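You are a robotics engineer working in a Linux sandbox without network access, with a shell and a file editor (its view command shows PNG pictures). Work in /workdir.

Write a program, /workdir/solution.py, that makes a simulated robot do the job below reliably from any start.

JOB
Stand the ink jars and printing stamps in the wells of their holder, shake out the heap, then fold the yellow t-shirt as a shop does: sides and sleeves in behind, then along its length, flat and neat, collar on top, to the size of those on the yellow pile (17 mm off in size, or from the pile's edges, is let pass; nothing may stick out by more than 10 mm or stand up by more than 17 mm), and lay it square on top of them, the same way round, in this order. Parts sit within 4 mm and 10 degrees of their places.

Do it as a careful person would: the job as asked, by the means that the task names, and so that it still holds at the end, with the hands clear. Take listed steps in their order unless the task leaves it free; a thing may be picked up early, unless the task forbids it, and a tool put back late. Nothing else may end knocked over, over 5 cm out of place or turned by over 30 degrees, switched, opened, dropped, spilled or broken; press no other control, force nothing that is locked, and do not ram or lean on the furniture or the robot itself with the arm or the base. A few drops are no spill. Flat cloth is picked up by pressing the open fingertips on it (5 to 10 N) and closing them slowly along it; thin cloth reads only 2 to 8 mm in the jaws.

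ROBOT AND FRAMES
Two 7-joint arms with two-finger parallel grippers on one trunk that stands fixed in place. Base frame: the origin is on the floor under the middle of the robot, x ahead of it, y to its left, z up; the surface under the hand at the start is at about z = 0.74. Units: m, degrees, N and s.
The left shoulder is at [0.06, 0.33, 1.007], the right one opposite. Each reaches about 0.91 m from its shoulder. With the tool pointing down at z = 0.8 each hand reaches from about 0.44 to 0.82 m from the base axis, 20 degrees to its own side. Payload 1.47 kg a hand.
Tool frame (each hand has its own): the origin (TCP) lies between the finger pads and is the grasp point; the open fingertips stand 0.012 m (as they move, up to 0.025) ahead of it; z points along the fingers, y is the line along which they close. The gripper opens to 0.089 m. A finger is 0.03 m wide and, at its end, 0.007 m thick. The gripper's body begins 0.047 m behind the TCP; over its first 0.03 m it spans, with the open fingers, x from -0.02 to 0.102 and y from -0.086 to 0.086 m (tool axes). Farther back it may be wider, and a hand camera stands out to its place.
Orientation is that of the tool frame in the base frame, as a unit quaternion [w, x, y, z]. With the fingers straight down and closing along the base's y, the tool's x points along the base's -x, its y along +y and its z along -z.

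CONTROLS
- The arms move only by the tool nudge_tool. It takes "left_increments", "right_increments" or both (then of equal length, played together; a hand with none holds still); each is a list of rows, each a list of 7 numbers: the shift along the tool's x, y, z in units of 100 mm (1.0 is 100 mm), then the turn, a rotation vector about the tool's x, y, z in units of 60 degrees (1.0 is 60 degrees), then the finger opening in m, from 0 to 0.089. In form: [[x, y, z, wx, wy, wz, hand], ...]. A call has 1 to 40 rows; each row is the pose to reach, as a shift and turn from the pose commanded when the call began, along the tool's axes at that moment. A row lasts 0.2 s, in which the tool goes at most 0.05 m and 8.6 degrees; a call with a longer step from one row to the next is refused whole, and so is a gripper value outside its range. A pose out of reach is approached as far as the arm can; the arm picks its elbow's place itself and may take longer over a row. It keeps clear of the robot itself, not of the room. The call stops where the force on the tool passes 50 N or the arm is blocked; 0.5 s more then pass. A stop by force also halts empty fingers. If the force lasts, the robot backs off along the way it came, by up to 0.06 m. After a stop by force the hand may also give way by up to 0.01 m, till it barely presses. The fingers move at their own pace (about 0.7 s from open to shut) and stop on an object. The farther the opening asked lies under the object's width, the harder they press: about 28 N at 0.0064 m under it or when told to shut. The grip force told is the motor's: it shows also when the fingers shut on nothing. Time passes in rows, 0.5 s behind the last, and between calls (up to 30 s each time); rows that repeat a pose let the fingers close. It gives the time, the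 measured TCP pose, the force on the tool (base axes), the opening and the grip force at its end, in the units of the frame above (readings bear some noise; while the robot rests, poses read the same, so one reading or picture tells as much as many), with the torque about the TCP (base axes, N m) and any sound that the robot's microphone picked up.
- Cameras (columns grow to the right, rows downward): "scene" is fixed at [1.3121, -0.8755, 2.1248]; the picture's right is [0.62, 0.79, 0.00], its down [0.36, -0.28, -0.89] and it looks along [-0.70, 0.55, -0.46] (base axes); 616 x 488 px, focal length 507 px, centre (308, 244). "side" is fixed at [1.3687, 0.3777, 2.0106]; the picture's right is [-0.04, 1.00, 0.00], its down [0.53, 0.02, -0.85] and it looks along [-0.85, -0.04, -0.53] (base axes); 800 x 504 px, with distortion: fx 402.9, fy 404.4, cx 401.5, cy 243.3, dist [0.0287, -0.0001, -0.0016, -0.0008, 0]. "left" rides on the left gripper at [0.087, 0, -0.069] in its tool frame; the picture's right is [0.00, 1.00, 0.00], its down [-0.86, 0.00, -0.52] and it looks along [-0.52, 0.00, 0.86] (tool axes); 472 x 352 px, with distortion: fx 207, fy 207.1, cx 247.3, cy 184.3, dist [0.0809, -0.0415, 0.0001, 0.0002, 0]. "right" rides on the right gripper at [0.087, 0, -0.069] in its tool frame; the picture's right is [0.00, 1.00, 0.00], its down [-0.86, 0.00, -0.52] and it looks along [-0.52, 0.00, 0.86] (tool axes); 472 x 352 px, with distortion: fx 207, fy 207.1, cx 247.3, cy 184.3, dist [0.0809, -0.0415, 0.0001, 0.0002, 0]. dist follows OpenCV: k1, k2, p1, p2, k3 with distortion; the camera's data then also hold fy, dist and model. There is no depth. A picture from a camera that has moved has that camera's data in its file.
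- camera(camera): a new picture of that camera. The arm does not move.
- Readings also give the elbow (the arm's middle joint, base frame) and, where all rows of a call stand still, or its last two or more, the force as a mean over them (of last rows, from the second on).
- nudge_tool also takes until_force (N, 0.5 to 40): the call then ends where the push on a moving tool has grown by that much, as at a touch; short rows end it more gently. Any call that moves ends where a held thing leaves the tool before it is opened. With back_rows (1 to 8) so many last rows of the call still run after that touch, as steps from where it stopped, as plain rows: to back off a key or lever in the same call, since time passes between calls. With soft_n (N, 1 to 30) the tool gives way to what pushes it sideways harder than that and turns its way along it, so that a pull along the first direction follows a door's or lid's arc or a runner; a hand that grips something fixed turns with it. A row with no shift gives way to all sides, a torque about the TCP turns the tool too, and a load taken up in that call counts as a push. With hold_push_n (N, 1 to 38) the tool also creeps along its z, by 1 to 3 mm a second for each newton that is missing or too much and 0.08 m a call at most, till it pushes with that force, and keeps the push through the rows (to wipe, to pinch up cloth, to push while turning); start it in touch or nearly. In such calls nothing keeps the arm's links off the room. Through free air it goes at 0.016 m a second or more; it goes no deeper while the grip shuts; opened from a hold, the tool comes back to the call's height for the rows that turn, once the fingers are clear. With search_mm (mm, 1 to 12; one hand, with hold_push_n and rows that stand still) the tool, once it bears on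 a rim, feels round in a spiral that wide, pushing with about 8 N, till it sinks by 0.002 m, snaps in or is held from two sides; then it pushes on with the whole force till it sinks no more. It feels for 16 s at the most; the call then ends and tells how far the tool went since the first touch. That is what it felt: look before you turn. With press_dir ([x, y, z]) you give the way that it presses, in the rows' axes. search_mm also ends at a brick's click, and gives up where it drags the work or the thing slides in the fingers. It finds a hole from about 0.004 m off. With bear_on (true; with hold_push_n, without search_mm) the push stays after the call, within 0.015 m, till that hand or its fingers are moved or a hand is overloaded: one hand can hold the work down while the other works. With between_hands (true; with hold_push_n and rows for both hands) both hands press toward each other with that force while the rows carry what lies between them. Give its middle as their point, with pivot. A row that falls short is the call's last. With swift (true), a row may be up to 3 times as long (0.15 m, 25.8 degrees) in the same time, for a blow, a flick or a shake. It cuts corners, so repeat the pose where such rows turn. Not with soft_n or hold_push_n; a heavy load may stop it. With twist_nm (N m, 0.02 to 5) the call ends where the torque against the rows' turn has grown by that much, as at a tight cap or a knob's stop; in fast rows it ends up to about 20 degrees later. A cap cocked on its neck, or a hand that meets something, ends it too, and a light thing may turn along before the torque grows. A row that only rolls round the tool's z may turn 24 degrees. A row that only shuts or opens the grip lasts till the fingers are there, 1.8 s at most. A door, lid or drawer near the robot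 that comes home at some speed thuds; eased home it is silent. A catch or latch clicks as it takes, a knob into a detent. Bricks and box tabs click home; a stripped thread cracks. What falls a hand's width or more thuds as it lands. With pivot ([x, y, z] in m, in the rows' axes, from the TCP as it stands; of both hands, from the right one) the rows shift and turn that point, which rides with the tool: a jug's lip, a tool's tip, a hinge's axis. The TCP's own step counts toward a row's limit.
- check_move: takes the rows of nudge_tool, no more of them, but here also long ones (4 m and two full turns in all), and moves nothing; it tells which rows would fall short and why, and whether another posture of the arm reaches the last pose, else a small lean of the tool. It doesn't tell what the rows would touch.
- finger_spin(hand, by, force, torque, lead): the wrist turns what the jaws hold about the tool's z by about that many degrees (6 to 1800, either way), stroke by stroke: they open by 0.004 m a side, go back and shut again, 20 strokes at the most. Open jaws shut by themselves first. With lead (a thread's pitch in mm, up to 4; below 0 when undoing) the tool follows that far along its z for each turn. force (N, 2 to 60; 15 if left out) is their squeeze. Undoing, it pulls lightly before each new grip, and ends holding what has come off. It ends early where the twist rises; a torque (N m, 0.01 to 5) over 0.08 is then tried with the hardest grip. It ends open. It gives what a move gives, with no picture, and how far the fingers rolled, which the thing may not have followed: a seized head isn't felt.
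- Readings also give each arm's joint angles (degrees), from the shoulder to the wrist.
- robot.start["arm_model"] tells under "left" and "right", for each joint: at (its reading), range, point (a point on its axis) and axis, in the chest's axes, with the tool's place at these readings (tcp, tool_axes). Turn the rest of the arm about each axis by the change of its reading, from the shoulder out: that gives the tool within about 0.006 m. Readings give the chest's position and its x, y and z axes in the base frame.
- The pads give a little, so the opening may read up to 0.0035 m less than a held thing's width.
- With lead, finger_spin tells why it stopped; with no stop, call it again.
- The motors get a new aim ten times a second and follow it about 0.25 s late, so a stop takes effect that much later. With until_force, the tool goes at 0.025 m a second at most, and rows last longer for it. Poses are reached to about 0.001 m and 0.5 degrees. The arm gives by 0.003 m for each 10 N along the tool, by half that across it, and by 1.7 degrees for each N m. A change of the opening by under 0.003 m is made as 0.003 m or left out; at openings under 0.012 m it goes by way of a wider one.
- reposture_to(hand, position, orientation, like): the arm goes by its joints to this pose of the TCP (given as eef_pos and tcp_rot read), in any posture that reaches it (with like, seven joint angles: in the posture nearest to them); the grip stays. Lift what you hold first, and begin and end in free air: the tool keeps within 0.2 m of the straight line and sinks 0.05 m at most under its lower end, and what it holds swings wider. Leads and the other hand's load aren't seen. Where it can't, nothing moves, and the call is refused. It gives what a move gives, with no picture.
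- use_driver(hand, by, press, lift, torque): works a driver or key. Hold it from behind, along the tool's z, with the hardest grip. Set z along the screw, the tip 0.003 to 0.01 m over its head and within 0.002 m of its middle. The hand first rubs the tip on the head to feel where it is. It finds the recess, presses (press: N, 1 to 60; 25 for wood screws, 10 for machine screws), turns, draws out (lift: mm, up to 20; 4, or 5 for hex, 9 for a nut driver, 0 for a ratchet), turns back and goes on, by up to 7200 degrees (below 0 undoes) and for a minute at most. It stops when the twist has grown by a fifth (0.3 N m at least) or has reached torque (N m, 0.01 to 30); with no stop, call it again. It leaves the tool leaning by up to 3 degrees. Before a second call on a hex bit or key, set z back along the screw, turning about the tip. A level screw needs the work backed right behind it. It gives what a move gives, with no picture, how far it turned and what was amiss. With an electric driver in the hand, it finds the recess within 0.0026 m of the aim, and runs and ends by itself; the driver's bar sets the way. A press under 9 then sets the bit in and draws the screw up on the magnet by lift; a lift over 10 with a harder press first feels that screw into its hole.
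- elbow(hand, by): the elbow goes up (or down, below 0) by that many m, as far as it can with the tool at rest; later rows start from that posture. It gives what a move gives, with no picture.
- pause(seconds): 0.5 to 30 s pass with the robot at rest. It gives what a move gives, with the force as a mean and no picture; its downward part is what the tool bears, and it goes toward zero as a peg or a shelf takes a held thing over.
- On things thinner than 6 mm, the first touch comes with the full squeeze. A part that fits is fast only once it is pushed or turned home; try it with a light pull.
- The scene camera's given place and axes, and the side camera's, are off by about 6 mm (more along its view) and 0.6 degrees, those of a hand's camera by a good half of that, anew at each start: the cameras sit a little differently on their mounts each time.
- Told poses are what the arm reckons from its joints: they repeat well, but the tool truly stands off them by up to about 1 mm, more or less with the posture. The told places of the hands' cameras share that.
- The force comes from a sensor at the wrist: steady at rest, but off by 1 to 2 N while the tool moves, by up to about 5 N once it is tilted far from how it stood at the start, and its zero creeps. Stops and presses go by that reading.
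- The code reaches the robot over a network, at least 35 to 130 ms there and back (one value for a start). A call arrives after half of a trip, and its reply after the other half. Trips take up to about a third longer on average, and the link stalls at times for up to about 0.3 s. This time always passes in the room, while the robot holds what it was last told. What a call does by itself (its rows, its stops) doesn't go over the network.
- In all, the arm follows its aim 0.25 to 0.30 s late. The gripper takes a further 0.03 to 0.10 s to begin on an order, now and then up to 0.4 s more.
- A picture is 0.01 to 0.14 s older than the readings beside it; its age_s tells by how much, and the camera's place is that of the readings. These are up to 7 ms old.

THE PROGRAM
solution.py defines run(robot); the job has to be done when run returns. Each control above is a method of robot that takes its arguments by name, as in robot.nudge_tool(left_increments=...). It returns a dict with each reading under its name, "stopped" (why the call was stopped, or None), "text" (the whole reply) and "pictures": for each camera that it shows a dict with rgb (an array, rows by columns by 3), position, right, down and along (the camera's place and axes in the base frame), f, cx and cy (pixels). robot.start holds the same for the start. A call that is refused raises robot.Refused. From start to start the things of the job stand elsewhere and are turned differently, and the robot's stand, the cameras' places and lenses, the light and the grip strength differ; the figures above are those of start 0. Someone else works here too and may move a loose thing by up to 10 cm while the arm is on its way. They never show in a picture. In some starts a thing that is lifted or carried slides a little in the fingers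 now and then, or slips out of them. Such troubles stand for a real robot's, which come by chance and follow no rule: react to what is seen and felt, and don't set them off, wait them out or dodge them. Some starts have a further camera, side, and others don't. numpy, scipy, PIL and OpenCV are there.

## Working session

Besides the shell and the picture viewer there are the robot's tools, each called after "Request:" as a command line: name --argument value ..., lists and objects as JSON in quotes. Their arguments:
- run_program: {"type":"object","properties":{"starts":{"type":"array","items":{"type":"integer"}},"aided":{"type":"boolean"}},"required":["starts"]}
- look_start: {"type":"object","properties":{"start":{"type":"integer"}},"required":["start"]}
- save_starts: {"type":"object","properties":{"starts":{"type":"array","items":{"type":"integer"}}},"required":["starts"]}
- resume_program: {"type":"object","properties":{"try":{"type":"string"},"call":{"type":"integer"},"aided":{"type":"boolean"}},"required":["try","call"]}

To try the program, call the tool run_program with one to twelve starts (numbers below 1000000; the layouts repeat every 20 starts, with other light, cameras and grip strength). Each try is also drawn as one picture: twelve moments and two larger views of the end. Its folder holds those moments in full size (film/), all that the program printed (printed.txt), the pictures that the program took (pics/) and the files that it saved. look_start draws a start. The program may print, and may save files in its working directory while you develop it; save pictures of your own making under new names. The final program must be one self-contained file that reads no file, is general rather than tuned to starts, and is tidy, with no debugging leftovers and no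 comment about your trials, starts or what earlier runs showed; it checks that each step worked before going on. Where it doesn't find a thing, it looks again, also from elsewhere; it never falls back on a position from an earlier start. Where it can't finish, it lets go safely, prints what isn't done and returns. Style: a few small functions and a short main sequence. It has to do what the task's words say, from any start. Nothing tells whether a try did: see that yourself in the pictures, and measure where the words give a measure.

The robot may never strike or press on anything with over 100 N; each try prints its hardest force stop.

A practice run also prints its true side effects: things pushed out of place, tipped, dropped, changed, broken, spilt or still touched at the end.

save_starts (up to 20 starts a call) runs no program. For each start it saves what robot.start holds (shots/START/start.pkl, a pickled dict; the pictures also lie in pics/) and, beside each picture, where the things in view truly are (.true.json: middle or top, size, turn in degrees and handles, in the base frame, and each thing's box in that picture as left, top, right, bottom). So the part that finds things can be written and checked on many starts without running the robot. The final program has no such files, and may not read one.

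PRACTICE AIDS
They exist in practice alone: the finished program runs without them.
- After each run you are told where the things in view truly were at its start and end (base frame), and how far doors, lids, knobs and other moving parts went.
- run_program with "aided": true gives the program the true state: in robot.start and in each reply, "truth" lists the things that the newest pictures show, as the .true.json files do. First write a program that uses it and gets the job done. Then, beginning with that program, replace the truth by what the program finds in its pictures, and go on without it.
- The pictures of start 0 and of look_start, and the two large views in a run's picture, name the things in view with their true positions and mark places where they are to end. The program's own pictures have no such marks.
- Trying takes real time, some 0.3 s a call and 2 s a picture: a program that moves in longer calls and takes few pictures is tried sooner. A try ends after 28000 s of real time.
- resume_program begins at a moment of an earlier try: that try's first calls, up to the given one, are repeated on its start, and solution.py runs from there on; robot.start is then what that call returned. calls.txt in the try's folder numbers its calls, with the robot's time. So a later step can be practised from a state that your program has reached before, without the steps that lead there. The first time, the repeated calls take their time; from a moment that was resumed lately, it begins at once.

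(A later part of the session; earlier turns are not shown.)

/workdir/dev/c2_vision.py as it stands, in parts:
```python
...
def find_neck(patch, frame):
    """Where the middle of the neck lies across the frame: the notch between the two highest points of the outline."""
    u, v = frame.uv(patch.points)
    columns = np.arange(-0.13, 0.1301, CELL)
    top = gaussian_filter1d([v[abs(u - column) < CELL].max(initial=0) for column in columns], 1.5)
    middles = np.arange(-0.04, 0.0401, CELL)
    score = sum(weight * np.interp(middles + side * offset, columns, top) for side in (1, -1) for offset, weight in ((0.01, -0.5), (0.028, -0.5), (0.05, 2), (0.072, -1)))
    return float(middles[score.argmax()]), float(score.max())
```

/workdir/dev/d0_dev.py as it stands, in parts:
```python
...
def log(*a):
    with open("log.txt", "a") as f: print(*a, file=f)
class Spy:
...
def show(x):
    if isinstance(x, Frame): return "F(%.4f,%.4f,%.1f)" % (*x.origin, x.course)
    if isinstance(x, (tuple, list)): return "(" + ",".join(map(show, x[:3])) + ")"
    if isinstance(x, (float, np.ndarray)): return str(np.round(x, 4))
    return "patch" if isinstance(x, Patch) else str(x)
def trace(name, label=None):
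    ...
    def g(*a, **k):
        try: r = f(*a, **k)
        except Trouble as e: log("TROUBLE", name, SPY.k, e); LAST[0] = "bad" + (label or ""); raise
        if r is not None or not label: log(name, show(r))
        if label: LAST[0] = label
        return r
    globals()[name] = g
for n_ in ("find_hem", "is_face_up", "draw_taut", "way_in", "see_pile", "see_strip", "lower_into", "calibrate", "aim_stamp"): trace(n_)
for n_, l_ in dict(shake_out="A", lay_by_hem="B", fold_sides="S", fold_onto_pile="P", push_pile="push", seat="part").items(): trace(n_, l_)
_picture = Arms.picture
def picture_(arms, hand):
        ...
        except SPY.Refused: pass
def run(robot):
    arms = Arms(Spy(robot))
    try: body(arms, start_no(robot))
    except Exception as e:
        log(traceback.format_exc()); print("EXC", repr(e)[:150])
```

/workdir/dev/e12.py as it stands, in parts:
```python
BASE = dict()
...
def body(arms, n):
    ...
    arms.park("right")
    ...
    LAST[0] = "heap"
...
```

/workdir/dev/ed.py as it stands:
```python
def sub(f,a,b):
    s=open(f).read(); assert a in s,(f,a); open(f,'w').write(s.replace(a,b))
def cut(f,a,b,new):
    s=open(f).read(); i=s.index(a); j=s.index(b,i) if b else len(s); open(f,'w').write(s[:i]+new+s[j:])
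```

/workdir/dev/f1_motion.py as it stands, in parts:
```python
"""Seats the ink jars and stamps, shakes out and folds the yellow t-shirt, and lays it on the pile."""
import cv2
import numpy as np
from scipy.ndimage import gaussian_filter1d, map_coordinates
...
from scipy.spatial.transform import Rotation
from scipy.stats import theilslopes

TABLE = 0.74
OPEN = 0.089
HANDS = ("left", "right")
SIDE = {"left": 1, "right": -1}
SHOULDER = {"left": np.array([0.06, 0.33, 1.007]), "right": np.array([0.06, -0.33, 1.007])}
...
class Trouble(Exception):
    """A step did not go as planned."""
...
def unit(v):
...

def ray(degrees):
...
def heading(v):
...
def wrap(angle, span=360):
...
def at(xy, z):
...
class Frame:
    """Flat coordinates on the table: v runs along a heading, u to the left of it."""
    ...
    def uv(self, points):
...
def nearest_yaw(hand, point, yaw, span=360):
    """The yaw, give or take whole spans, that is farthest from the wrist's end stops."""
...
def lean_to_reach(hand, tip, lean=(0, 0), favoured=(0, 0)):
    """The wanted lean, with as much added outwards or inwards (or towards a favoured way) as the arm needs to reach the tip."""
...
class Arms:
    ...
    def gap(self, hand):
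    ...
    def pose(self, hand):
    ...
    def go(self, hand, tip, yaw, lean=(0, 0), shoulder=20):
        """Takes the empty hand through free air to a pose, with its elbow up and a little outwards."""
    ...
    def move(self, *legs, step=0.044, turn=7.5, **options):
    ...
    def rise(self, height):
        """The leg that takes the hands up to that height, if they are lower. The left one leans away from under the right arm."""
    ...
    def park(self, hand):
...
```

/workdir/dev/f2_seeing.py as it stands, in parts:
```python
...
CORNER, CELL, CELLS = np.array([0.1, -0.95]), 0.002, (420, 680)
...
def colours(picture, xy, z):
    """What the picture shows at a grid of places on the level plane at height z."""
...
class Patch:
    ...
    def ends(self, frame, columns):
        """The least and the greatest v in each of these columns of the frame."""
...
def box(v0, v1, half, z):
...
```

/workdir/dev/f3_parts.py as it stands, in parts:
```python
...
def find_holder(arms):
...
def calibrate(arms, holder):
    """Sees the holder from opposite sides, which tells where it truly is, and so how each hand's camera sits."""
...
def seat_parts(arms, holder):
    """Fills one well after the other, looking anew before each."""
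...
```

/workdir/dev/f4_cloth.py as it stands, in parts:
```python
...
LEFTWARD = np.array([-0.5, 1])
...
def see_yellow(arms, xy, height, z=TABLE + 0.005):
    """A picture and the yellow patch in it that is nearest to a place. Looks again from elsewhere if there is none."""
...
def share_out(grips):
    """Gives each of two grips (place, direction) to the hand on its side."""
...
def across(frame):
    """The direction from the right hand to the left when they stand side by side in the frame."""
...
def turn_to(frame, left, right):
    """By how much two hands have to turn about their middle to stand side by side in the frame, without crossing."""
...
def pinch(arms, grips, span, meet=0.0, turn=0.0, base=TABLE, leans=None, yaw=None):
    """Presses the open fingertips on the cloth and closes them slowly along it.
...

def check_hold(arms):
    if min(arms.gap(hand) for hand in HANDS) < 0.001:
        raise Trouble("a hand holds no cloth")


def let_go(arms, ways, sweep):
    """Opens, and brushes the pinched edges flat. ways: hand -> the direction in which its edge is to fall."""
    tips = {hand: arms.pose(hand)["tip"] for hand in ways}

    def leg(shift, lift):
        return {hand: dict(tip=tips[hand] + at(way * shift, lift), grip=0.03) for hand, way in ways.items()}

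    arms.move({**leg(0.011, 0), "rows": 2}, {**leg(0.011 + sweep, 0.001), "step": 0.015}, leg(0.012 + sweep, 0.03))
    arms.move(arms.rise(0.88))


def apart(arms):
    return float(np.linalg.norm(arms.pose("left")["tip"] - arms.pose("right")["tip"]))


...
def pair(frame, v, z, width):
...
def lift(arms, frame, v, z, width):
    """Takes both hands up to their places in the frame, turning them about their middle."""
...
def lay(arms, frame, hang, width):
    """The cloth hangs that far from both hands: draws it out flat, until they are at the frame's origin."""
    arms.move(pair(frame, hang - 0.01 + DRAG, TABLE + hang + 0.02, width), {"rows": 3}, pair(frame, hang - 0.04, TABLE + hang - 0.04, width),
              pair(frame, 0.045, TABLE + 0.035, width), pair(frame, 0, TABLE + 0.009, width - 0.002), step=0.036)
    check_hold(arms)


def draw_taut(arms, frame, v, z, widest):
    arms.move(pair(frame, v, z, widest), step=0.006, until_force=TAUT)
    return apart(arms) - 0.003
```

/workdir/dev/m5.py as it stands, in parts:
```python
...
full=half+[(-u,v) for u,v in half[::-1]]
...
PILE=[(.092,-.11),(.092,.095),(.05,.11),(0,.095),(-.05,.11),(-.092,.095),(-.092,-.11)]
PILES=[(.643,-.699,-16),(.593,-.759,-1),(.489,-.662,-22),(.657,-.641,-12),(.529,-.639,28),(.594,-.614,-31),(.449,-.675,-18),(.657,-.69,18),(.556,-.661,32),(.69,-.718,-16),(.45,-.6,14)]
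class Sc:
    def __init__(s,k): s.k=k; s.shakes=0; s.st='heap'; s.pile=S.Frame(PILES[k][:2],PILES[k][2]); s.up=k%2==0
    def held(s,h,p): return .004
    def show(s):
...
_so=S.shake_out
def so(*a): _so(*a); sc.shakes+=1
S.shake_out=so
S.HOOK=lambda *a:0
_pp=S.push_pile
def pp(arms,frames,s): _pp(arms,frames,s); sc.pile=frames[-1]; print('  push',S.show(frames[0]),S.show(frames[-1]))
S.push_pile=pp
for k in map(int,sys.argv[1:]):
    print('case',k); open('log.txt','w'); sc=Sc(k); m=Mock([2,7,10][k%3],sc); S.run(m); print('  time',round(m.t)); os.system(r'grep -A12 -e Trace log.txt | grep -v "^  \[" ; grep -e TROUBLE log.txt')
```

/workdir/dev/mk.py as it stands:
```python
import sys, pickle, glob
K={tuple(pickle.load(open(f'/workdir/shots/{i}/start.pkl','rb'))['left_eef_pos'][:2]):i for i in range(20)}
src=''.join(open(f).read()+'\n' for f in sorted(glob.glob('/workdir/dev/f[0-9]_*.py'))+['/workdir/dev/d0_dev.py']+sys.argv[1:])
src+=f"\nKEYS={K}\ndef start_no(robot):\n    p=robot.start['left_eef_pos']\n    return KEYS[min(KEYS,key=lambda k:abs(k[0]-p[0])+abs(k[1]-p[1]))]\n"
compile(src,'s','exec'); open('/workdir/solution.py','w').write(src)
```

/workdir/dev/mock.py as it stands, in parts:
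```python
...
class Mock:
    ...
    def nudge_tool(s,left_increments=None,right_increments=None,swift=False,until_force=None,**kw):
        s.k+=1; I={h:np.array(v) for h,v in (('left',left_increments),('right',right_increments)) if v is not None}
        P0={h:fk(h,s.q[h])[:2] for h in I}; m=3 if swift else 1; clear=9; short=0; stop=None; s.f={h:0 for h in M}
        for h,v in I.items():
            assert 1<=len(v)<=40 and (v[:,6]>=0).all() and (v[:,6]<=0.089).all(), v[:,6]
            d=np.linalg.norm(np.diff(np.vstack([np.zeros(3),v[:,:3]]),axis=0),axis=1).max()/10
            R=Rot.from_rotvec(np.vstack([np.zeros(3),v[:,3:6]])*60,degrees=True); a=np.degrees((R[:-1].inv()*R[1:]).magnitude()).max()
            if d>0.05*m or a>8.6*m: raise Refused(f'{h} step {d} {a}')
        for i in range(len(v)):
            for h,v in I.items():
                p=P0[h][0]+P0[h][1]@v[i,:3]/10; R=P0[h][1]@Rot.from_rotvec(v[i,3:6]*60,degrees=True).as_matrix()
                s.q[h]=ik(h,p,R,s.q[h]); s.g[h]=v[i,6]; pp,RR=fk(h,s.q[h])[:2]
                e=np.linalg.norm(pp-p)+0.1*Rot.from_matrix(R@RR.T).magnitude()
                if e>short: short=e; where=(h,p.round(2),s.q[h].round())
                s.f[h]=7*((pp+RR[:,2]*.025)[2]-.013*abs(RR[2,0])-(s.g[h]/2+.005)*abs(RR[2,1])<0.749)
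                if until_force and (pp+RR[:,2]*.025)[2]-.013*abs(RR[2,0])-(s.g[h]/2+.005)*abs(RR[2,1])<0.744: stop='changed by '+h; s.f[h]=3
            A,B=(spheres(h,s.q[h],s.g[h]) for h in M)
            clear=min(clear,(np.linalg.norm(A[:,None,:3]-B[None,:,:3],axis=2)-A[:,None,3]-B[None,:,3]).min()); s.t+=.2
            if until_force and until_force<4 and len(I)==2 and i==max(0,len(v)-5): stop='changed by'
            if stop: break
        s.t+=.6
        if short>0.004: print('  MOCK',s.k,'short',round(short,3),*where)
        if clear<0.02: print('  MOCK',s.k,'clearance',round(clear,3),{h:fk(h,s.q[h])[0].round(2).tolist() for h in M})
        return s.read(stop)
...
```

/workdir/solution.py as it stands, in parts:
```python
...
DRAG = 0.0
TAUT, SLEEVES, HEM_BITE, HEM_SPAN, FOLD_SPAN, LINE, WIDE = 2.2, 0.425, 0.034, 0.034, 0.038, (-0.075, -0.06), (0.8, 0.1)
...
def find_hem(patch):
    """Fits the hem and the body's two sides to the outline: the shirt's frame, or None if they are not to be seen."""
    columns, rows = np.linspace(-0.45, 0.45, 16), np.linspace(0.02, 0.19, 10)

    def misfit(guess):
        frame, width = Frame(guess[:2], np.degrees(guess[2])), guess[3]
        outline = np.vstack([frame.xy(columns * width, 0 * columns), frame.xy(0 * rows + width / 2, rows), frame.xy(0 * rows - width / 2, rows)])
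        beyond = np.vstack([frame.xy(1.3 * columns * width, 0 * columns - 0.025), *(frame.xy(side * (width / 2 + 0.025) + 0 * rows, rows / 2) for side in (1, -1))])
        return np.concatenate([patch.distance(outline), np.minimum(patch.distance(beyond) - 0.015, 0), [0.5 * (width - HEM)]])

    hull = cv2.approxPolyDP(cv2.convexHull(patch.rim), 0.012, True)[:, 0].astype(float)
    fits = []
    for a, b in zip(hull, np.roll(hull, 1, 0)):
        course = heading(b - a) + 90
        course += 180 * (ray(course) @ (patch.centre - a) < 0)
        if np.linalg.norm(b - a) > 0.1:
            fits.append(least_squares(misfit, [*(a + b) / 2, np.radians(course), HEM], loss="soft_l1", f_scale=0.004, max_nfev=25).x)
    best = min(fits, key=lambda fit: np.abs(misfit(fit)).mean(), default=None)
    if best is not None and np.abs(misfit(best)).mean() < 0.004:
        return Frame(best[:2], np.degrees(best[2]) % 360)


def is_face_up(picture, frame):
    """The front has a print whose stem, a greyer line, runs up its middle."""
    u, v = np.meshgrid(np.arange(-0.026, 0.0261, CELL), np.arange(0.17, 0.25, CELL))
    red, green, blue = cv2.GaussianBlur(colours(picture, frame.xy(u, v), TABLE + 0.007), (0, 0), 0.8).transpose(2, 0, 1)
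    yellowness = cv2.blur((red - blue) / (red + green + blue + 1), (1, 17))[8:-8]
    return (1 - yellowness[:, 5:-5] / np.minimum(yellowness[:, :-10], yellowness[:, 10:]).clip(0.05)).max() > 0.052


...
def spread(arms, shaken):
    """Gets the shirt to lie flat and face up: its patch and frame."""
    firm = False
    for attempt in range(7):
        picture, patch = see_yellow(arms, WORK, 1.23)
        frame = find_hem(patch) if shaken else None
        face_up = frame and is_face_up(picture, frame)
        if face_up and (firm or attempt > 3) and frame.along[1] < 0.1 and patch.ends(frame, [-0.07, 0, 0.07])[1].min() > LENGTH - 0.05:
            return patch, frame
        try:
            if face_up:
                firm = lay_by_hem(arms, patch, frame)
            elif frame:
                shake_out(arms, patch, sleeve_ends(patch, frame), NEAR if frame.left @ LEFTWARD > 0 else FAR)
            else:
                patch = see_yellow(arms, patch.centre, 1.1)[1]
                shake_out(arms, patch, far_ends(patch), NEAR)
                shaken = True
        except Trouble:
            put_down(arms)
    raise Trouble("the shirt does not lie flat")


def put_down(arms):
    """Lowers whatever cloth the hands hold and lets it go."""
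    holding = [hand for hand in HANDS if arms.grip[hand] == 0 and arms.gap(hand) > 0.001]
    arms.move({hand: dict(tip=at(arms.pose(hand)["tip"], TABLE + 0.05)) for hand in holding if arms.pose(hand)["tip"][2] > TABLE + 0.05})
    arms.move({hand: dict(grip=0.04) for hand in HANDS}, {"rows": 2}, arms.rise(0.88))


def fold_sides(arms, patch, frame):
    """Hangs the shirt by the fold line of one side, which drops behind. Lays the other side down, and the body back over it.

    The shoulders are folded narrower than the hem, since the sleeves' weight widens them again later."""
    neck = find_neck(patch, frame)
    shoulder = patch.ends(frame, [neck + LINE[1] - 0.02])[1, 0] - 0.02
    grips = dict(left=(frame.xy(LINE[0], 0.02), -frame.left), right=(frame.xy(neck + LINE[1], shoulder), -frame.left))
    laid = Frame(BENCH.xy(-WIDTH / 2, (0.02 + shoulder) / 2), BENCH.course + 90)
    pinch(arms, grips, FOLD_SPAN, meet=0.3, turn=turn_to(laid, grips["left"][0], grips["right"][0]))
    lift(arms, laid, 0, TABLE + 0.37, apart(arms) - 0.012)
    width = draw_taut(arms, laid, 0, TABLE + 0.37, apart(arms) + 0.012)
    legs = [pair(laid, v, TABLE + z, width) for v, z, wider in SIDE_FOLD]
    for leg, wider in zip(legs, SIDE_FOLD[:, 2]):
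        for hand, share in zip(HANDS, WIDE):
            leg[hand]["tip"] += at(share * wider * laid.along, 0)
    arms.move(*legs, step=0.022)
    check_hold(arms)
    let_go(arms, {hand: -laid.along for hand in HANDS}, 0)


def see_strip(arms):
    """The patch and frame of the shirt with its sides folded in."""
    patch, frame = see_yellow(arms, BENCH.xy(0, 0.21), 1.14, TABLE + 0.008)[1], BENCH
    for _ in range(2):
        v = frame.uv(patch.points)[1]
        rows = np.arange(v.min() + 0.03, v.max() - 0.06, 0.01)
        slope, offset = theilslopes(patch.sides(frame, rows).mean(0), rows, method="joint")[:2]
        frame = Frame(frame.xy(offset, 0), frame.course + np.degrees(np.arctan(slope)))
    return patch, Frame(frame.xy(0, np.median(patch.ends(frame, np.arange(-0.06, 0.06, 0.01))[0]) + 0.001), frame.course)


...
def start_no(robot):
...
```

View /workdir/v/a.png

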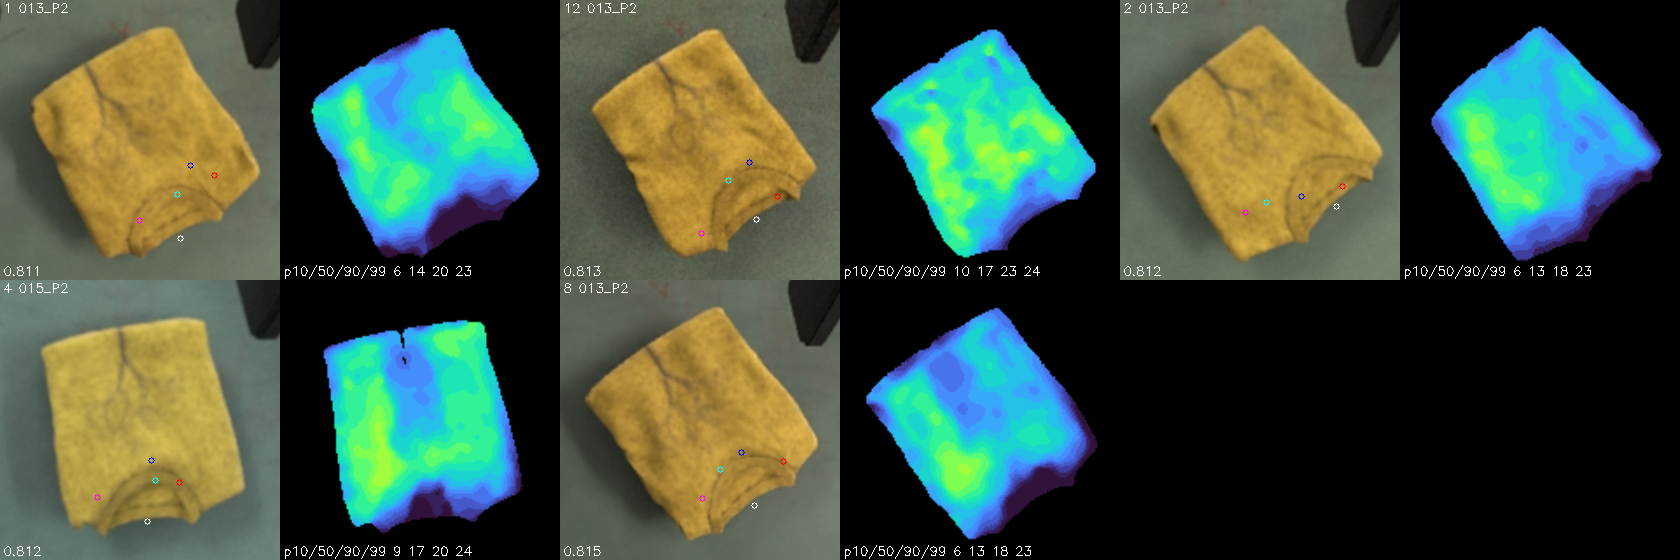

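```bash
cd /workdir/dev; mkdir -p old/018; cp f*.py e12.py old/018/; python3 - <<'E'
from ed import *
cut('f4_cloth.py','def check_hold','def let_go','''def check_hold(arms, least=0.001):
    if any(arms.grip[hand] == 0 and arms.gap(hand) < least for hand in HANDS):
        raise Trouble("a hand holds too little cloth")


''')
sub('f4_cloth.py','hang - 0.01 + DRAG','hang - 0.01')
sub('f4_cloth.py','until_force=TAUT','until_force=2.5')
sub('f4_cloth.py','def apart(arms)','''def put_down(arms):
    """Lowers whatever the hands still hold, lets it go and draws back."""
    for hand in HANDS:
        tip = arms.pose(hand)["tip"]
        if arms.grip[hand] == 0 and arms.gap(hand) > 0.001 and tip[2] > TABLE + 0.1:
            with suppress(Trouble):
                arms.move({hand: dict(tip=at(tip, TABLE + 0.1))})
    for leg in ({hand: dict(grip=min(OPEN, arms.gap(hand) + 0.03)) for hand in HANDS}, arms.rise(0.88)):
        with suppress(Trouble):
            arms.move(leg, {"rows": 2})


def apart(arms)''')
sub('f1_motion.py','import cv2\n','from contextlib import suppress\n\nimport cv2\n')
sub('f1_motion.py','from scipy.stats import theilslopes\n','from scipy.stats import theilslopes\n')
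E
cat > f5_shirt.py <<'E'

# ---------------------------------------------------------------- spreading the shirt
# The shirt's frame has its origin in the middle of the hem and runs towards the collar.

HEM, LENGTH, SLEEVES = 0.313, 0.425, 0.425
NEAR, FAR = Frame((0.27, -0.2), 0), Frame((0.62, -0.19), 180)
WORK = np.array([0.46, -0.2])


def find_hem(patch):
    """Fits the hem and the body's two sides to the outline: the shirt's frame, or None if they are not to be seen."""
    columns, rows = np.linspace(-0.45, 0.45, 16), np.linspace(0.02, 0.19, 10)

    def misfit(guess):
        frame, width = Frame(guess[:2], np.degrees(guess[2])), guess[3]
        outline = np.vstack([frame.xy(columns * width, 0 * columns), frame.xy(0 * rows + width / 2, rows), frame.xy(0 * rows - width / 2, rows)])
        beyond = np.vstack([frame.xy(1.3 * columns * width, 0 * columns - 0.025), *(frame.xy(side * (width / 2 + 0.025) + 0 * rows, rows / 2) for side in (1, -1))])
        return np.concatenate([patch.distance(outline), np.minimum(patch.distance(beyond) - 0.015, 0), [0.5 * (width - HEM)]])

    hull = cv2.approxPolyDP(cv2.convexHull(patch.rim), 0.012, True)[:, 0].astype(float)
    fits = []
    for a, b in zip(hull, np.roll(hull, 1, 0)):
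        course = heading(b - a) + 90
        course += 180 * (ray(course) @ (patch.centre - a) < 0)
        if np.linalg.norm(b - a) > 0.1:
            fits.append(least_squares(misfit, [*(a + b) / 2, np.radians(course), HEM], loss="soft_l1", f_scale=0.004, max_nfev=25).x)
    best = min(fits, key=lambda fit: np.abs(misfit(fit)).mean(), default=None)
    if best is not None and np.abs(misfit(best)).mean() < 0.004:
        return Frame(best[:2], np.degrees(best[2]) % 360)


def is_face_up(picture, frame):
    """The front has a print whose stem, a greyer line, runs up its middle."""
    u, v = np.meshgrid(np.arange(-0.026, 0.0261, CELL), np.arange(0.17, 0.25, CELL))
    red, green, blue = cv2.GaussianBlur(colours(picture, frame.xy(u, v), TABLE + 0.007), (0, 0), 0.8).transpose(2, 0, 1)
    yellowness = cv2.blur((red - blue) / (red + green + blue + 1), (1, 17))[8:-8]
    return (1 - yellowness[:, 5:-5] / np.minimum(yellowness[:, :-10], yellowness[:, 10:]).clip(0.05)).max() > 0.042


def lies_open(patch, frame):
    """The collar and both sleeves lie outside the body."""
    u = frame.uv(patch.points)[0]
    return patch.ends(frame, [-0.07, 0, 0.07])[1].min() > LENGTH - 0.055 and min(u.max(), -u.min()) > HEM / 2 + 0.015


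def loose_ends(patch, spanned):
    """The two places that lie farthest apart. If the cloth has just hung from these, the place that hung lowest and the one far from it."""
    hull = cv2.convexHull(patch.rim)[:, 0].astype(float)
    distances = np.linalg.norm(hull[:, None] - hull[None], axis=2)
    a, b = np.unravel_index(distances.argmax(), distances.shape)
    if spanned:
        lowest = abs(Frame(hull[a], heading(hull[b] - hull[a])).uv(hull)[0]).argmax()
        a, b = lowest, distances[lowest].argmax()
    return hull[[a, b]]


def sleeve_ends(patch, frame):
    u, v = frame.uv(patch.rim.astype(float))
    return [frame.xy(u, v)[np.argmax(side * u + 0.3 * v)] for side in (1, -1)]


def shake_out(arms, patch, ends, frame):
    """Takes the cloth by two ends, shakes it and lays it out from the frame's origin. Tells how far it spanned."""
    outs = [unit(end - patch.points[np.linalg.norm(patch.points - end, axis=1) < 0.04].mean(0)) for end in ends]
    grips = share_out([(end - out * 0.031, out) for end, out in zip(ends, outs)])
    pinch(arms, grips, 0.04, meet=0.5, turn=turn_to(frame, grips["left"][0], grips["right"][0]))
    hang = 0.33
    lift(arms, frame, 0.17, TABLE + hang + 0.05, np.clip(apart(arms), 0.26, SLEEVES - 0.03))
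    width = draw_taut(arms, frame, 0.17, TABLE + hang + 0.05, SLEEVES)
    arms.move(*(pair(frame, 0.17, TABLE + hang + z, width - 0.03) for z in (0.05, 0.13, 0.03, 0.13, 0.03)), step=0.12, swift=True)
    lay(arms, frame, hang, width)
    let_go(arms, {hand: SIDE[hand] * across(frame) for hand in HANDS}, 0.005)
    return width


def lay_by_hem(arms, patch, frame):
    """Hangs the shirt by its hem and lays it down the same side up. Tells whether both hands had both of its sheets."""
    columns, bite = np.array([1, -1]) * (HEM / 2 - 0.023), 0.034
    grips = share_out([(place, -frame.along) for place in frame.xy(columns, patch.ends(frame, columns)[0].clip(-0.01, 0.02) + bite)])
    goal = Frame((0.67, -0.16), 190) if frame.left @ LEFTWARD < 0 else Frame((0.305, -0.115), -10)
    pinch(arms, grips, bite, turn=turn_to(goal, grips["left"][0], grips["right"][0]))
    width, hang = apart(arms), LENGTH - bite - 0.005
    lift(arms, goal, hang / 2, TABLE + hang + 0.05, width)
    lay(arms, goal, hang, width)
    firm = min(map(arms.gap, HANDS)) > 0.0025
    let_go(arms, {hand: -goal.along for hand in HANDS}, 0.025)
    return firm


def spread(arms):
    """Shakes the shirt out and gets it to lie flat and face up: its patch and frame."""
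    last = None
    for _ in range(14):
        picture, patch = see_yellow(arms, WORK, 1.23)
        frame = find_hem(patch) if last else None
        face_up = frame and is_face_up(picture, frame)
        if face_up and last == "smoothed" and lies_open(patch, frame):
            return patch, frame
        try:
            if face_up or frame and last == "turned over":
                last = "smoothed" if lay_by_hem(arms, patch, frame) else "laid"
            elif frame:
                shake_out(arms, patch, sleeve_ends(patch, frame), NEAR if frame.left @ LEFTWARD > 0 else FAR)
                last = "turned over"
            else:
                patch = see_yellow(arms, patch.centre, 1.1)[1]
                last = "spanned" if shake_out(arms, patch, loose_ends(patch, last == "spanned"), NEAR) > SLEEVES - 0.04 else "shaken"
        except Trouble:
            put_down(arms)
            last = last and "dropped"
    raise Trouble("the shirt does not lie flat")


# ---------------------------------------------------------------- folding the sides
# The strip is made narrower at the shoulders than at the hem, since the sleeves' weight widens it there when it hangs.

BENCH = Frame((0.27, -0.025), -6)
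STRIP_WIDTHS, STRIP_SLACK = np.array([0.194, 0.168]), np.array([0.016, 0.011])
OUT_STROKE = [(0.01, 0.345), (0.058, 0.32), (0.164, 0.235), (0.233, 0.171)]
BACK_STROKE = [(0.19, 0.171), (0.162, 0.136), (0.075, 0.05), (0.032, 0.022), (0.012, 0.014)]
LINE, SHORT, REBITE = (-0.075, -0.068), (0, 0.036), 0.028


def find_neck(patch, frame):
    """Where the middle of the neck lies across the frame: the notch between the two highest points of the outline."""
    columns, middles = np.arange(-0.12, 0.1201, CELL), np.arange(-0.04, 0.0401, CELL)
    top = gaussian_filter1d(patch.ends(frame, columns)[1].clip(0), 1.5)
    weights = (0.01, -0.5), (0.028, -0.5), (0.05, 2), (0.072, -1)
    return middles[sum(weight * np.interp(middles + side * offset, columns, top) for side in (1, -1) for offset, weight in weights).argmax()]


def fold_sides(arms, patch, frame, line, short):
    """Hangs the shirt by the fold line of one side, which drops behind. Lays the other side down, and the body back over it.

    line: where the hands pinch, across the frame. short: by how much each stops short on the way back, which narrows its end."""
    shoulder = patch.ends(frame, [line[1] - 0.015])[1, 0] - 0.02
    grips = dict(left=(frame.xy(line[0], 0.02), -frame.left), right=(frame.xy(line[1], shoulder), -frame.left))
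    laid = Frame(BENCH.xy(-0.093, (0.02 + shoulder) / 2), BENCH.course + 90)
    pinch(arms, grips, 0.038, meet=0.3, turn=turn_to(laid, grips["left"][0], grips["right"][0]))
    check_hold(arms, 0.0026)
    lift(arms, laid, 0, TABLE + 0.37, apart(arms) - 0.012)
    width = draw_taut(arms, laid, 0, TABLE + 0.37, apart(arms) + 0.012)
    back = Frame(laid.xy(0, np.mean(short)), laid.course - np.degrees((short[0] - short[1]) / width))
    arms.move(*(pair(laid, v, TABLE + z, width) for v, z in OUT_STROKE), *(pair(back, v, TABLE + z, width) for v, z in BACK_STROKE), step=0.022)
    check_hold(arms)
    let_go(arms, {hand: -back.along for hand in HANDS}, 0)


def see_strip(arms):
    """The patch and frame of the shirt with its sides folded in."""
    patch, frame = see_yellow(arms, BENCH.xy(0, 0.21), 1.14, TABLE + 0.008)[1], BENCH
    for _ in range(2):
        v = frame.uv(patch.points)[1]
        rows = np.linspace(v.min(), v.max(), 44)[3:-6]
        slope, offset = theilslopes(patch.sides(frame, rows).mean(0), rows, method="joint")[:2]
        frame = Frame(frame.xy(offset, 0), frame.course + np.degrees(np.arctan(slope)))
    return patch, Frame(frame.xy(0, np.median(patch.ends(frame, np.arange(-0.06, 0.06, 0.01))[0]) + 0.001), frame.course)


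def measure_strip(patch, frame):
    """By how much the strip is too wide at the hem and at the shoulders, and how far its edges are from straight."""
    rows = np.linspace(0.015, 0.375, 37)
    sides = patch.sides(frame, rows)
    if abs(frame.uv(patch.points)[1].max() - LENGTH) > 0.03 or abs(sides).max() > 0.14:
        raise Trouble("the shirt is not folded to a strip")
    lines = np.array([np.polyval(np.polyfit(rows, side, 1), rows) for side in sides])
    return (sides[1] - sides[0])[[[0, 1, 2], [-3, -2, -1]], ].mean(1) - STRIP_WIDTHS, abs(sides - lines).max()


def make_strip(arms):
    """Spreads the shirt and folds its sides in, anew from its folded edge until the strip has the right widths: its patch."""
    for _ in range(3):
        patch, frame = spread(arms)
        line, short = np.add(LINE, [0, find_neck(patch, frame) / 2]), np.array(SHORT, float)
        try:
            for attempt in range(4):
                fold_sides(arms, patch, frame, line, short)
                patch, frame = see_strip(arms)
                excess, crooked = measure_strip(patch, frame)
                if crooked < 0.013 and all(abs(excess) < STRIP_SLACK + 0.003 * attempt) and not FORCE("refold"):
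                    return patch
                line, short = patch.sides(frame, [0.02, 0.37])[0] + REBITE, short + (crooked < 0.013) * excess.clip(-0.02, 0.02)
        except Trouble:
            put_down(arms)
    raise Trouble("the sides of the shirt are not folded in")
E
cat > f6_pile.py <<'E'

# ---------------------------------------------------------------- the pile
# Only the right hand reaches the pile where it stands, and the shirt needs two: the pile is slid near, and back afterwards.
# Its frame has its origin in its middle and runs towards the collar.

WIDTH, DEPTH, PILE_TOP = 0.186, 0.225, 0.782
PILE_AREA = np.array([0.55, -0.66])
SPAN, INSET, DROP, PULL, TIP, FOLD, SKEW = 0.058, 0.022, 0.014, 0.04, 12, 0.224, -1.5


def see_pile(arms, xy, course=None):
    """The pile's frame. Without a course that is about right, the notch of the neck tells which way round it lies."""
    for _ in range(2):
        patch = see_yellow(arms, xy, 1.04, PILE_TOP - 0.008)[1]
        if np.linalg.norm(patch.centre - xy) < 0.05:
            break
        xy = patch.centre
    centre, size, angle = cv2.minAreaRect(patch.rim)
    if abs(np.sort(size) - [WIDTH, DEPTH]).max() > 0.06:
        raise Trouble("the pile is not to be told from other cloth")
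    angle += 90 * (size[1] > size[0])
    if course is None:
        course = wrap(max(angle, angle + 180, key=lambda way: patch.distance(centre + ray(way) * max(size) / 2)))
    return Frame(centre + 0.003 * ray(course), course + wrap(angle - course, 180))


def arc(start, way, length, turn):
    """The frames through which the pile goes along a circle that starts off that many degrees left of its course."""
    frames = [start]
    for _ in range(10):
        frames.append(Frame(frames[-1].origin + ray(frames[-1].course + way + turn / 20) * length / 10, frames[-1].course + turn / 10))
    return frames


def place_beside(pile, strip):
    """The end of the push to its left that brings the pile beside the strip and within both hands' reach."""
    outline = box(-DEPTH / 2, DEPTH / 2, WIDTH / 2, 0)[::5]

    def cost(end):
        reach = np.linalg.norm(end.xy(np.full(2, 0.07), np.array([0.15, -0.15])) - SHOULDER["left"][:2], axis=1).max()
        room = strip.distance(end.xy(outline[:, 1], outline[:, 0])).min()
        return 10 * max(reach - 0.765, 0) + 30 * max(0.05 - room, 0) + 10 * max(0.475 - end.origin[0], 0) + end.origin[1] + abs(end.course - 15) / 200

    return min((arc(pile, 90, length, turn)[-1] for length in np.arange(0.14, 0.5, 0.01) for turn in range(-40, 71, 5) if abs(turn) < 210 * length), key=cost)


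def push_pile(arms, pile, goal, slant):
    """Pushes the pile along a circle, with both fingers low on its side. They close up when the hand has to lean sideways."""
    distance = np.linalg.norm(goal.origin - pile.origin)
    turn = np.clip(wrap(goal.course - pile.course), -240 * distance, 240 * distance)
    off = wrap(heading(goal.origin - pile.origin) - pile.course - turn / 2)
    way = 90 * round(off / 90)
    frames = arc(pile, way, distance / np.sinc(turn / 360), turn)
    frames = [Frame(frame.origin + share * (goal.origin - frames[-1].origin), frame.course + way) for frame, share in zip(frames, np.linspace(0, 1, 11))]
    half, aside = (WIDTH if way % 180 else DEPTH) / 2 + 0.015, np.clip(-0.009 * np.radians(turn) / distance, -0.025, 0.025)
    yaw = nearest_yaw("right", pile.origin, frames[0].course + 180) - frames[0].course

    def behind(frame, gap=0.0, z=0.003):
        tip = at(frame.xy(aside, -half - gap), TABLE + z)
        lean = lean_to_reach("right", tip, slant * frame.along)
        return dict(tip=tip, yaw=yaw + frame.course, lean=lean, grip=np.clip(0.42 / max(abs(lean @ frame.left), 1), 0.02, OPEN))

    arms.go("right", *(behind(frames[0], 0.02, 0.14)[key] for key in ("tip", "yaw", "lean")))
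    arms.move(dict(right=behind(frames[0], 0.02, 0.075)), {})
    if arms.move(dict(right=behind(frames[0], 0.018, 0.012)), until_force=6):
        raise Trouble("the fingers met something beside the pile")
    arms.move(dict(right=behind(frames[0], 0.01, 0.006), step=0.008),
              *(dict(right=behind(frame, z=0.003 + 0.002 * (frame is frames[0]))) for frame in frames), step=0.02)
    arms.move(dict(right=behind(frames[-1], 0.012, 0.01)), dict(right=behind(frames[-1], 0.02, 0.14)))


def slide_pile(arms, pile, goal, slant):
    """Pushes the pile until it is seen at the goal: its new frame."""
    for _ in range(4):
        try:
            push_pile(arms, pile, goal, slant)
            pile = goal
        except Trouble:
            put_down(arms)
            pile = min(pile, goal, key=lambda frame: np.linalg.norm(frame.origin - arms.pose("right")["tip"][:2]))
        pile = see_pile(arms, pile.origin, pile.course)
        if np.linalg.norm(pile.origin - goal.origin) < 0.035:
            return pile
    raise Trouble("the pile does not go where it is pushed")


def fold_onto_pile(arms, pile):
    """Lifts the strip by its fold line, so that both halves hang, and draws them out on the pile with the collar's half on top."""
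    patch, frame = see_strip(arms)
    fold = patch.ends(frame, np.arange(-0.07, 0.07, 0.005))[1].max() - FOLD
    right, left = patch.sides(frame, [fold])[:, 0]
    half = max((left - right) / 2 - INSET, 0.068)
    grips = [(frame.xy((left + right) / 2 + side * half, fold - SPAN / 2), frame.along) for side in (1, -1)]
    pinch(arms, share_out(grips), SPAN, meet=0.5, leans={hand: -SIDE[hand] * 8 * frame.left for hand in HANDS}, yaw=heading(-across(frame)))
    check_hold(arms, 0.0055)
    laid, width = Frame(pile.xy(-0.002, SPAN / 2 - 0.119), pile.course + SKEW), apart(arms)
    lift(arms, frame, fold, PILE_TOP + 0.24, width)
    lift(arms, laid, 0.2 + PULL, PILE_TOP + 0.24, width)
    legs = [pair(laid, v, PILE_TOP + z, width) for v, z in ((0.2 + PULL, 0.2 - PULL / 2), (0.13 + PULL / 2, 0.15), (0.05 + PULL * 0.7, 0.06), (0.01 + PULL / 2, 0.027), (0, DROP))]
    for leg in legs[-2:]:
        for hand in HANDS:
            leg[hand]["lean"] = leg[hand]["lean"] + TIP * laid.along
    arms.move({"rows": 3}, *legs, step=0.022)
    check_hold(arms)
    let_go(arms, {hand: -laid.along for hand in HANDS}, 0)


def pat_flat(arms, pile):
    arms.park("left")
    arms.go("right", at(pile.xy(-0.05, 0.07), 0.88), pile.course)
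    places = pile.xy(0.05 * np.array([-1, 1, 1, -1, -1, 1]), np.repeat([0.07, -0.01, -0.088], 2))
    arms.move(*(dict(right=dict(tip=at(place, PILE_TOP + z), grip=0.05)) for place in places for z in (0.055, 0.011, 0.011, 0.055)), step=0.02)


def lies_square(arms, pile):
    """The outline of shirt and pile together is hardly larger than the pile's."""
    u, v = pile.uv(see_yellow(arms, pile.origin, 1.04, PILE_TOP + 0.008)[1].points)
    return abs(u).max() < 0.114 and np.ptp(u) < 0.211 and abs(v).max() < 0.134 and np.ptp(v) < 0.25 and not FORCE("redo")


def clear_pile(arms, pile):
    """Takes the shirt off the pile and lays it on the bench."""
    points = see_yellow(arms, pile.origin, 1.2)[1].points
    end = points[np.linalg.norm(points - pile.origin, axis=1).argmax()]
    out = unit(end - pile.origin)
    place, base = (end - 0.04 * out, TABLE) if np.linalg.norm(end - pile.origin) > 0.2 else (pile.xy(0, 0.04) - 0.013 * out, PILE_TOP)
    pinch(arms, dict(right=(place, out)), 0.026, meet=0.5, base=base)
    path = [at(place, 1.2), at(BENCH.xy(-0.03, 0.08), 1.2), at(BENCH.xy(-0.03, 0.1), 1.0), at(BENCH.xy(-0.03, 0.36), TABLE + 0.04)]
    arms.move(*(dict(right=dict(tip=tip)) for tip in path))
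    put_down(arms)
E
cat > f7_main.py <<'E'

# ---------------------------------------------------------------- the job

def fill_holder(arms):
    arms.park("right")
    seat_parts(arms, calibrate(arms, find_holder(arms)))


def stack_shirt(arms, pile):
    """Folds the strip onto the pile, and tells whether it lies well."""
    try:
        fold_onto_pile(arms, pile)
        pat_flat(arms, pile)
        return lies_square(arms, pile)
    except Trouble:
        put_down(arms)
        return False


def fold_shirt(arms):
    home = None
    for attempts_left in (2, 1, 0):
        strip = make_strip(arms)
        pile = see_pile(arms, PILE_AREA)
        home = home or pile
        pile = slide_pile(arms, pile, place_beside(pile, strip), 4)
        done = stack_shirt(arms, pile)
        if attempts_left and not done:
            try:
                clear_pile(arms, pile)
            except Trouble:
                put_down(arms)
        slide_pile(arms, pile, home, 12)
        if done:
            return
    raise Trouble("it does not lie square")


def run(robot):
    arms = Arms(robot)
    for step, undone in ((fill_holder, "The jars and stamps are not all in their wells"), (fold_shirt, "The shirt is not folded on the pile in its place")):
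        try:
            step(arms)
        except (Trouble, robot.Refused) as trouble:
            print(f"{undone}: {trouble}.")
            put_down(arms)
E
python3 - <<'E'
from ed import *
cut('d0_dev.py','for n_ in ("find_hem"','_picture =','''for n_ in ("find_hem", "is_face_up", "lies_open", "draw_taut", "place_beside", "see_pile", "see_strip", "measure_strip", "lies_square", "lower_into", "calibrate", "aim_stamp", "put_down"): trace(n_)
for n_, l_ in dict(shake_out="A", lay_by_hem="B", fold_sides="S", fold_onto_pile="P", push_pile="push", seat="part", clear_pile="clear").items(): trace(n_, l_)
FORCED = []
def FORCE(what):
    if what in FORCED: FORCED.remove(what); log("FORCED", what); return True
    return False
''')
cut('d0_dev.py','def run(robot)',None,'''job = run
def run(robot):
    spy = Spy(robot)
    try: body(spy, start_no(robot))
    except Exception as e:
        log(traceback.format_exc()); print("EXC", repr(e)[:150])
''')
E
cat > e13.py <<'E'
VARS = {16: dict(), 4: dict(SHORT=(0, .028)), 7: dict(FORCED=["refold"]), 10: dict(SHORT=(0, .044)), 0: dict(FORCED=["refold"], REBITE=.022), 14: dict(FORCED=["redo"]), 18: dict(FORCED=["refold"], REBITE=.034),
        6: dict(), 11: dict(FORCED=["redo"]), 13: dict(PULL=.025), 15: dict(SHORT=(-.008, .036)), 19: dict(FORCED=["redo"])}
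def body(spy, n):
    globals().update(VARS.get(n, {}))
    globals()["seat_parts"] = lambda *a: None
    job(spy)
E
python3 mk.py e13.py; python3 - <<'E'
from ed import *
cut('m5.py','_pp=','for k in','''_pp=S.push_pile
def pp(arms,a,b,s): _pp(arms,a,b,s); sc.pile=b; print('  push',S.show(a),S.show(b))
S.push_pile=pp
S.STRIP_SLACK=np.array([.05,.05]); S.VARS={}
''')
sub('m5.py','def held(s,h,p): return .004','def held(s,h,p): return .007')
sub('m5.py','def so(*a): _so(*a); sc.shakes+=1','def so(*a): r=_so(*a); sc.shakes+=1; return r')
sub('m5.py','(.45,-.6,14)]','(.45,-.6,14),(.596,-.623,-28),(.69,-.61,-31),(.451,-.678,-16),(.46,-.76,34)]')
E
time python3 m5.py 0 1 2 3 4 5 6 7 8 9 10 11 12 13 14 2>&1 | cut -c1-200
```

```text
TROUBLE push_pile 87 the fingers met something beside the pile
TROUBLE push_pile 95 the fingers met something beside the pile
TROUBLE push_pile 103 the fingers met something beside the pile
TROUBLE push_pile 111 the fingers met something beside the pile
TROUBLE push_pile 102 the fingers met something beside the pile
TROUBLE push_pile 110 the fingers met something beside the pile
TROUBLE push_pile 118 the fingers met something beside the pile
TROUBLE push_pile 126 the fingers met something beside the pile
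TROUBLE push_pile 59 the fingers met something beside the pile
TROUBLE push_pile 67 the fingers met something beside the pile
TROUBLE push_pile 75 the fingers met something beside the pile
TROUBLE push_pile 83 the fingers met something beside the pile
TROUBLE push_pile 102 the fingers met something beside the pile
TROUBLE push_pile 110 the fingers met something beside the pile
TROUBLE push_pile 118 the fingers met something beside the pile
TROUBLE push_pile 126 the fingers met something beside the pile
TROUBLE push_pile 56 the fingers met something beside the pile
TROUBLE push_pile 64 the fingers met something beside the pile
TROUBLE push_pile 72 the fingers met something beside the pile
TROUBLE push_pile 80 the fingers met something beside the pile
TROUBLE push_pile 74 the fingers met something beside the pile
TROUBLE push_pile 82 the fingers met something beside the pile
TROUBLE push_pile 90 the fingers met something beside the pile
TROUBLE push_pile 98 the fingers met something beside the pile
TROUBLE push_pile 59 the fingers met something beside the pile
TROUBLE push_pile 67 the fingers met something beside the pile
TROUBLE push_pile 75 the fingers met something beside the pile
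TROUBLE push_pile 83 the fingers met something beside the pile
TROUBLE push_pile 102 the fingers met something beside the pile
TROUBLE push_pile 110 the fingers met something beside the pile
TROUBLE push_pile 118 the fingers met something beside the pile
TROUBLE push_pile 126 the fingers met something beside the pile
TROUBLE push_pile 56 the fingers met something beside the pile
TROUBLE push_pile 64 the fingers met something beside the pile
TROUBLE push_pile 72 the fingers met something beside the pile
TROUBLE push_pile 80 the fingers met something beside the pile
TROUBLE push_pile 102 the fingers met something beside the pile
TROUBLE push_pile 110 the fingers met something beside the pile
TROUBLE push_pile 118 the fingers met something beside the pile
TROUBLE push_pile 126 the fingers met something beside the pile
TROUBLE push_pile 59 the fingers met something beside the pile
TROUBLE push_pile 67 the fingers met something beside the pile
TROUBLE push_pile 75 the fingers met something beside the pile
TROUBLE push_pile 83 the fingers met something beside the pile
TROUBLE push_pile 74 the fingers met something beside the pile
TROUBLE push_pile 82 the fingers met something beside the pile
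TROUBLE push_pile 90 the fingers met something beside the pile
TROUBLE push_pile 98 the fingers met something beside the pile
TROUBLE push_pile 59 the fingers met something beside the pile
TROUBLE push_pile 67 the fingers met something beside the pile
TROUBLE push_pile 75 the fingers met something beside the pile
TROUBLE push_pile 83 the fingers met something beside the pile
TROUBLE push_pile 74 the fingers met something beside the pile
TROUBLE push_pile 82 the fingers met something beside the pile
TROUBLE push_pile 90 the fingers met something beside the pile
TROUBLE push_pile 98 the fingers met something beside the pile
TROUBLE push_pile 59 the fingers met something beside the pile
TROUBLE push_pile 67 the fingers met something beside the pile
TROUBLE push_pile 75 the fingers met something beside the pile
TROUBLE push_pile 83 the fingers met something beside the pile
case 0
  push F(0.6451,-0.6995,-15.9) F(0.5719,-0.3412,39.1)
The shirt is not folded on the pile in its place: the pile does not go where it is pushed.
  time 242
case 1
  push F(0.5949,-0.7590,-1.1) F(0.4931,-0.3462,28.9)
The shirt is not folded on the pile in its place: the pile does not go where it is pushed.
  time 274
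case 2
The shirt is not folded on the pile in its place: the pile does not go where it is pushed.
  time 170
case 3
  push F(0.6588,-0.6414,-12.1) F(0.5918,-0.3486,37.9)
The shirt is not folded on the pile in its place: the pile does not go where it is pushed.
  time 272
case 4
The shirt is not folded on the pile in its place: the pile does not go where it is pushed.
  time 166
case 5
The shirt is not folded on the pile in its place: the pile does not go where it is pushed.
  time 202
case 6
The shirt is not folded on the pile in its place: the pile does not go where it is pushed.
  time 170
case 7
  push F(0.6594,-0.6892,17.9) F(0.5010,-0.3560,32.9)
The shirt is not folded on the pile in its place: the pile does not go where it is pushed.
  time 272
case 8
The shirt is not folded on the pile in its place: the pile does not go where it is pushed.
  time 166
case 9
  push F(0.6924,-0.7187,-15.9) F(0.6172,-0.3509,39.1)
The shirt is not folded on the pile in its place: the pile does not go where it is pushed.
  time 274
case 10
The shirt is not folded on the pile in its place: the pile does not go where it is pushed.
  time 170
case 11
The shirt is not folded on the pile in its place: the pile does not go where it is pushed.
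  time 202
case 12
The shirt is not folded on the pile in its place: the pile does not go where it is pushed.
  time 170
case 13
The shirt is not folded on the pile in its place: the pile does not go where it is pushed.
  time 202
case 14
The shirt is not folded on the pile in its place: the pile does not go where it is pushed.
  time 170
real	0m46.592s
user	0m44.929s
sys	0m1.909s
```

```bash
cd /workdir/dev; python3 - <<'E'
from ed import *
sub('mock.py',"if until_force and (pp+RR[:,2]*.025)[2]","if until_force and (pp+RR[:,2]*(.025-.013*(s.g[h]>.06)))[2]")
sub('f6_pile.py',"+ end.origin[1] + abs","- end.origin[1] + abs")
E
python3 mk.py e13.py; time python3 m5.py 0 1 2 3 4 5 6 7 8 9 10 11 12 13 14 2>&1 | cut -c1-200 | grep -v time
```

```text
case 0
  push F(0.6451,-0.6995,-15.9) F(0.5719,-0.3412,39.1)
  push F(0.5734,-0.3399,39.1) F(0.6451,-0.6995,-15.9)
case 1
  push F(0.5949,-0.7590,-1.1) F(0.4907,-0.3366,28.9)
  push F(0.4926,-0.3357,28.8) F(0.5949,-0.7590,-1.1)
case 2
  push F(0.4915,-0.6628,-21.8) F(0.4875,-0.3314,23.2)
  push F(0.4900,-0.3303,23.2) F(0.4915,-0.6628,-21.8)
case 3
  push F(0.6588,-0.6414,-12.1) F(0.5896,-0.3392,37.9)
  push F(0.5916,-0.3375,38.2) F(0.6588,-0.6414,-12.1)
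case 4
  push F(0.5314,-0.6377,28.1) F(0.4382,-0.3032,3.1)
  push F(0.4408,-0.3029,3.3) F(0.5314,-0.6377,28.1)
case 5
  push F(0.5961,-0.6153,-31.0) F(0.6008,-0.3383,29.0)
  push F(0.6027,-0.3371,29.1) F(0.5961,-0.6153,-31.0)
case 6
  push F(0.4508,-0.6759,-18.4) F(0.4728,-0.3108,11.6)
  push F(0.4756,-0.3101,11.6) F(0.4508,-0.6759,-18.4)
case 7
  push F(0.6594,-0.6892,17.9) F(0.5077,-0.3305,27.9)
  push F(0.5097,-0.3294,28.1) F(0.6594,-0.6892,17.9)
case 8
  push F(0.5582,-0.6597,32.2) F(0.4474,-0.3007,2.2)
  push F(0.4493,-0.3005,2.2) F(0.5582,-0.6597,32.2)
case 9
  push F(0.6924,-0.7187,-15.9) F(0.6172,-0.3509,39.1)
  push F(0.6192,-0.3492,39.1) F(0.6924,-0.7187,-15.9)
case 10
  push F(0.4524,-0.5991,14.3) F(0.4284,-0.2816,-5.7)
  push F(0.4309,-0.2818,-5.7) F(0.4524,-0.5991,14.3)
case 11
  push F(0.5980,-0.6239,-28.1) F(0.5753,-0.3310,36.9)
  push F(0.5772,-0.3296,36.9) F(0.5980,-0.6239,-28.1)
case 12
  push F(0.6920,-0.6112,-31.0) F(0.6839,-0.3080,34.0)
  push F(0.6856,-0.3064,34.0) F(0.6920,-0.6112,-31.0)
case 13
  push F(0.4533,-0.6788,-16.2) F(0.4609,-0.3130,13.8)
  push F(0.4630,-0.3125,14.0) F(0.4533,-0.6788,-16.2)
case 14
  push F(0.4620,-0.7586,34.0) F(0.3577,-0.3402,-6.0)
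  push F(0.3592,-0.3403,-5.9) F(0.4620,-0.7586,34.0)
real	0m48.990s
user	0m47.951s
sys	0m1.648s
```

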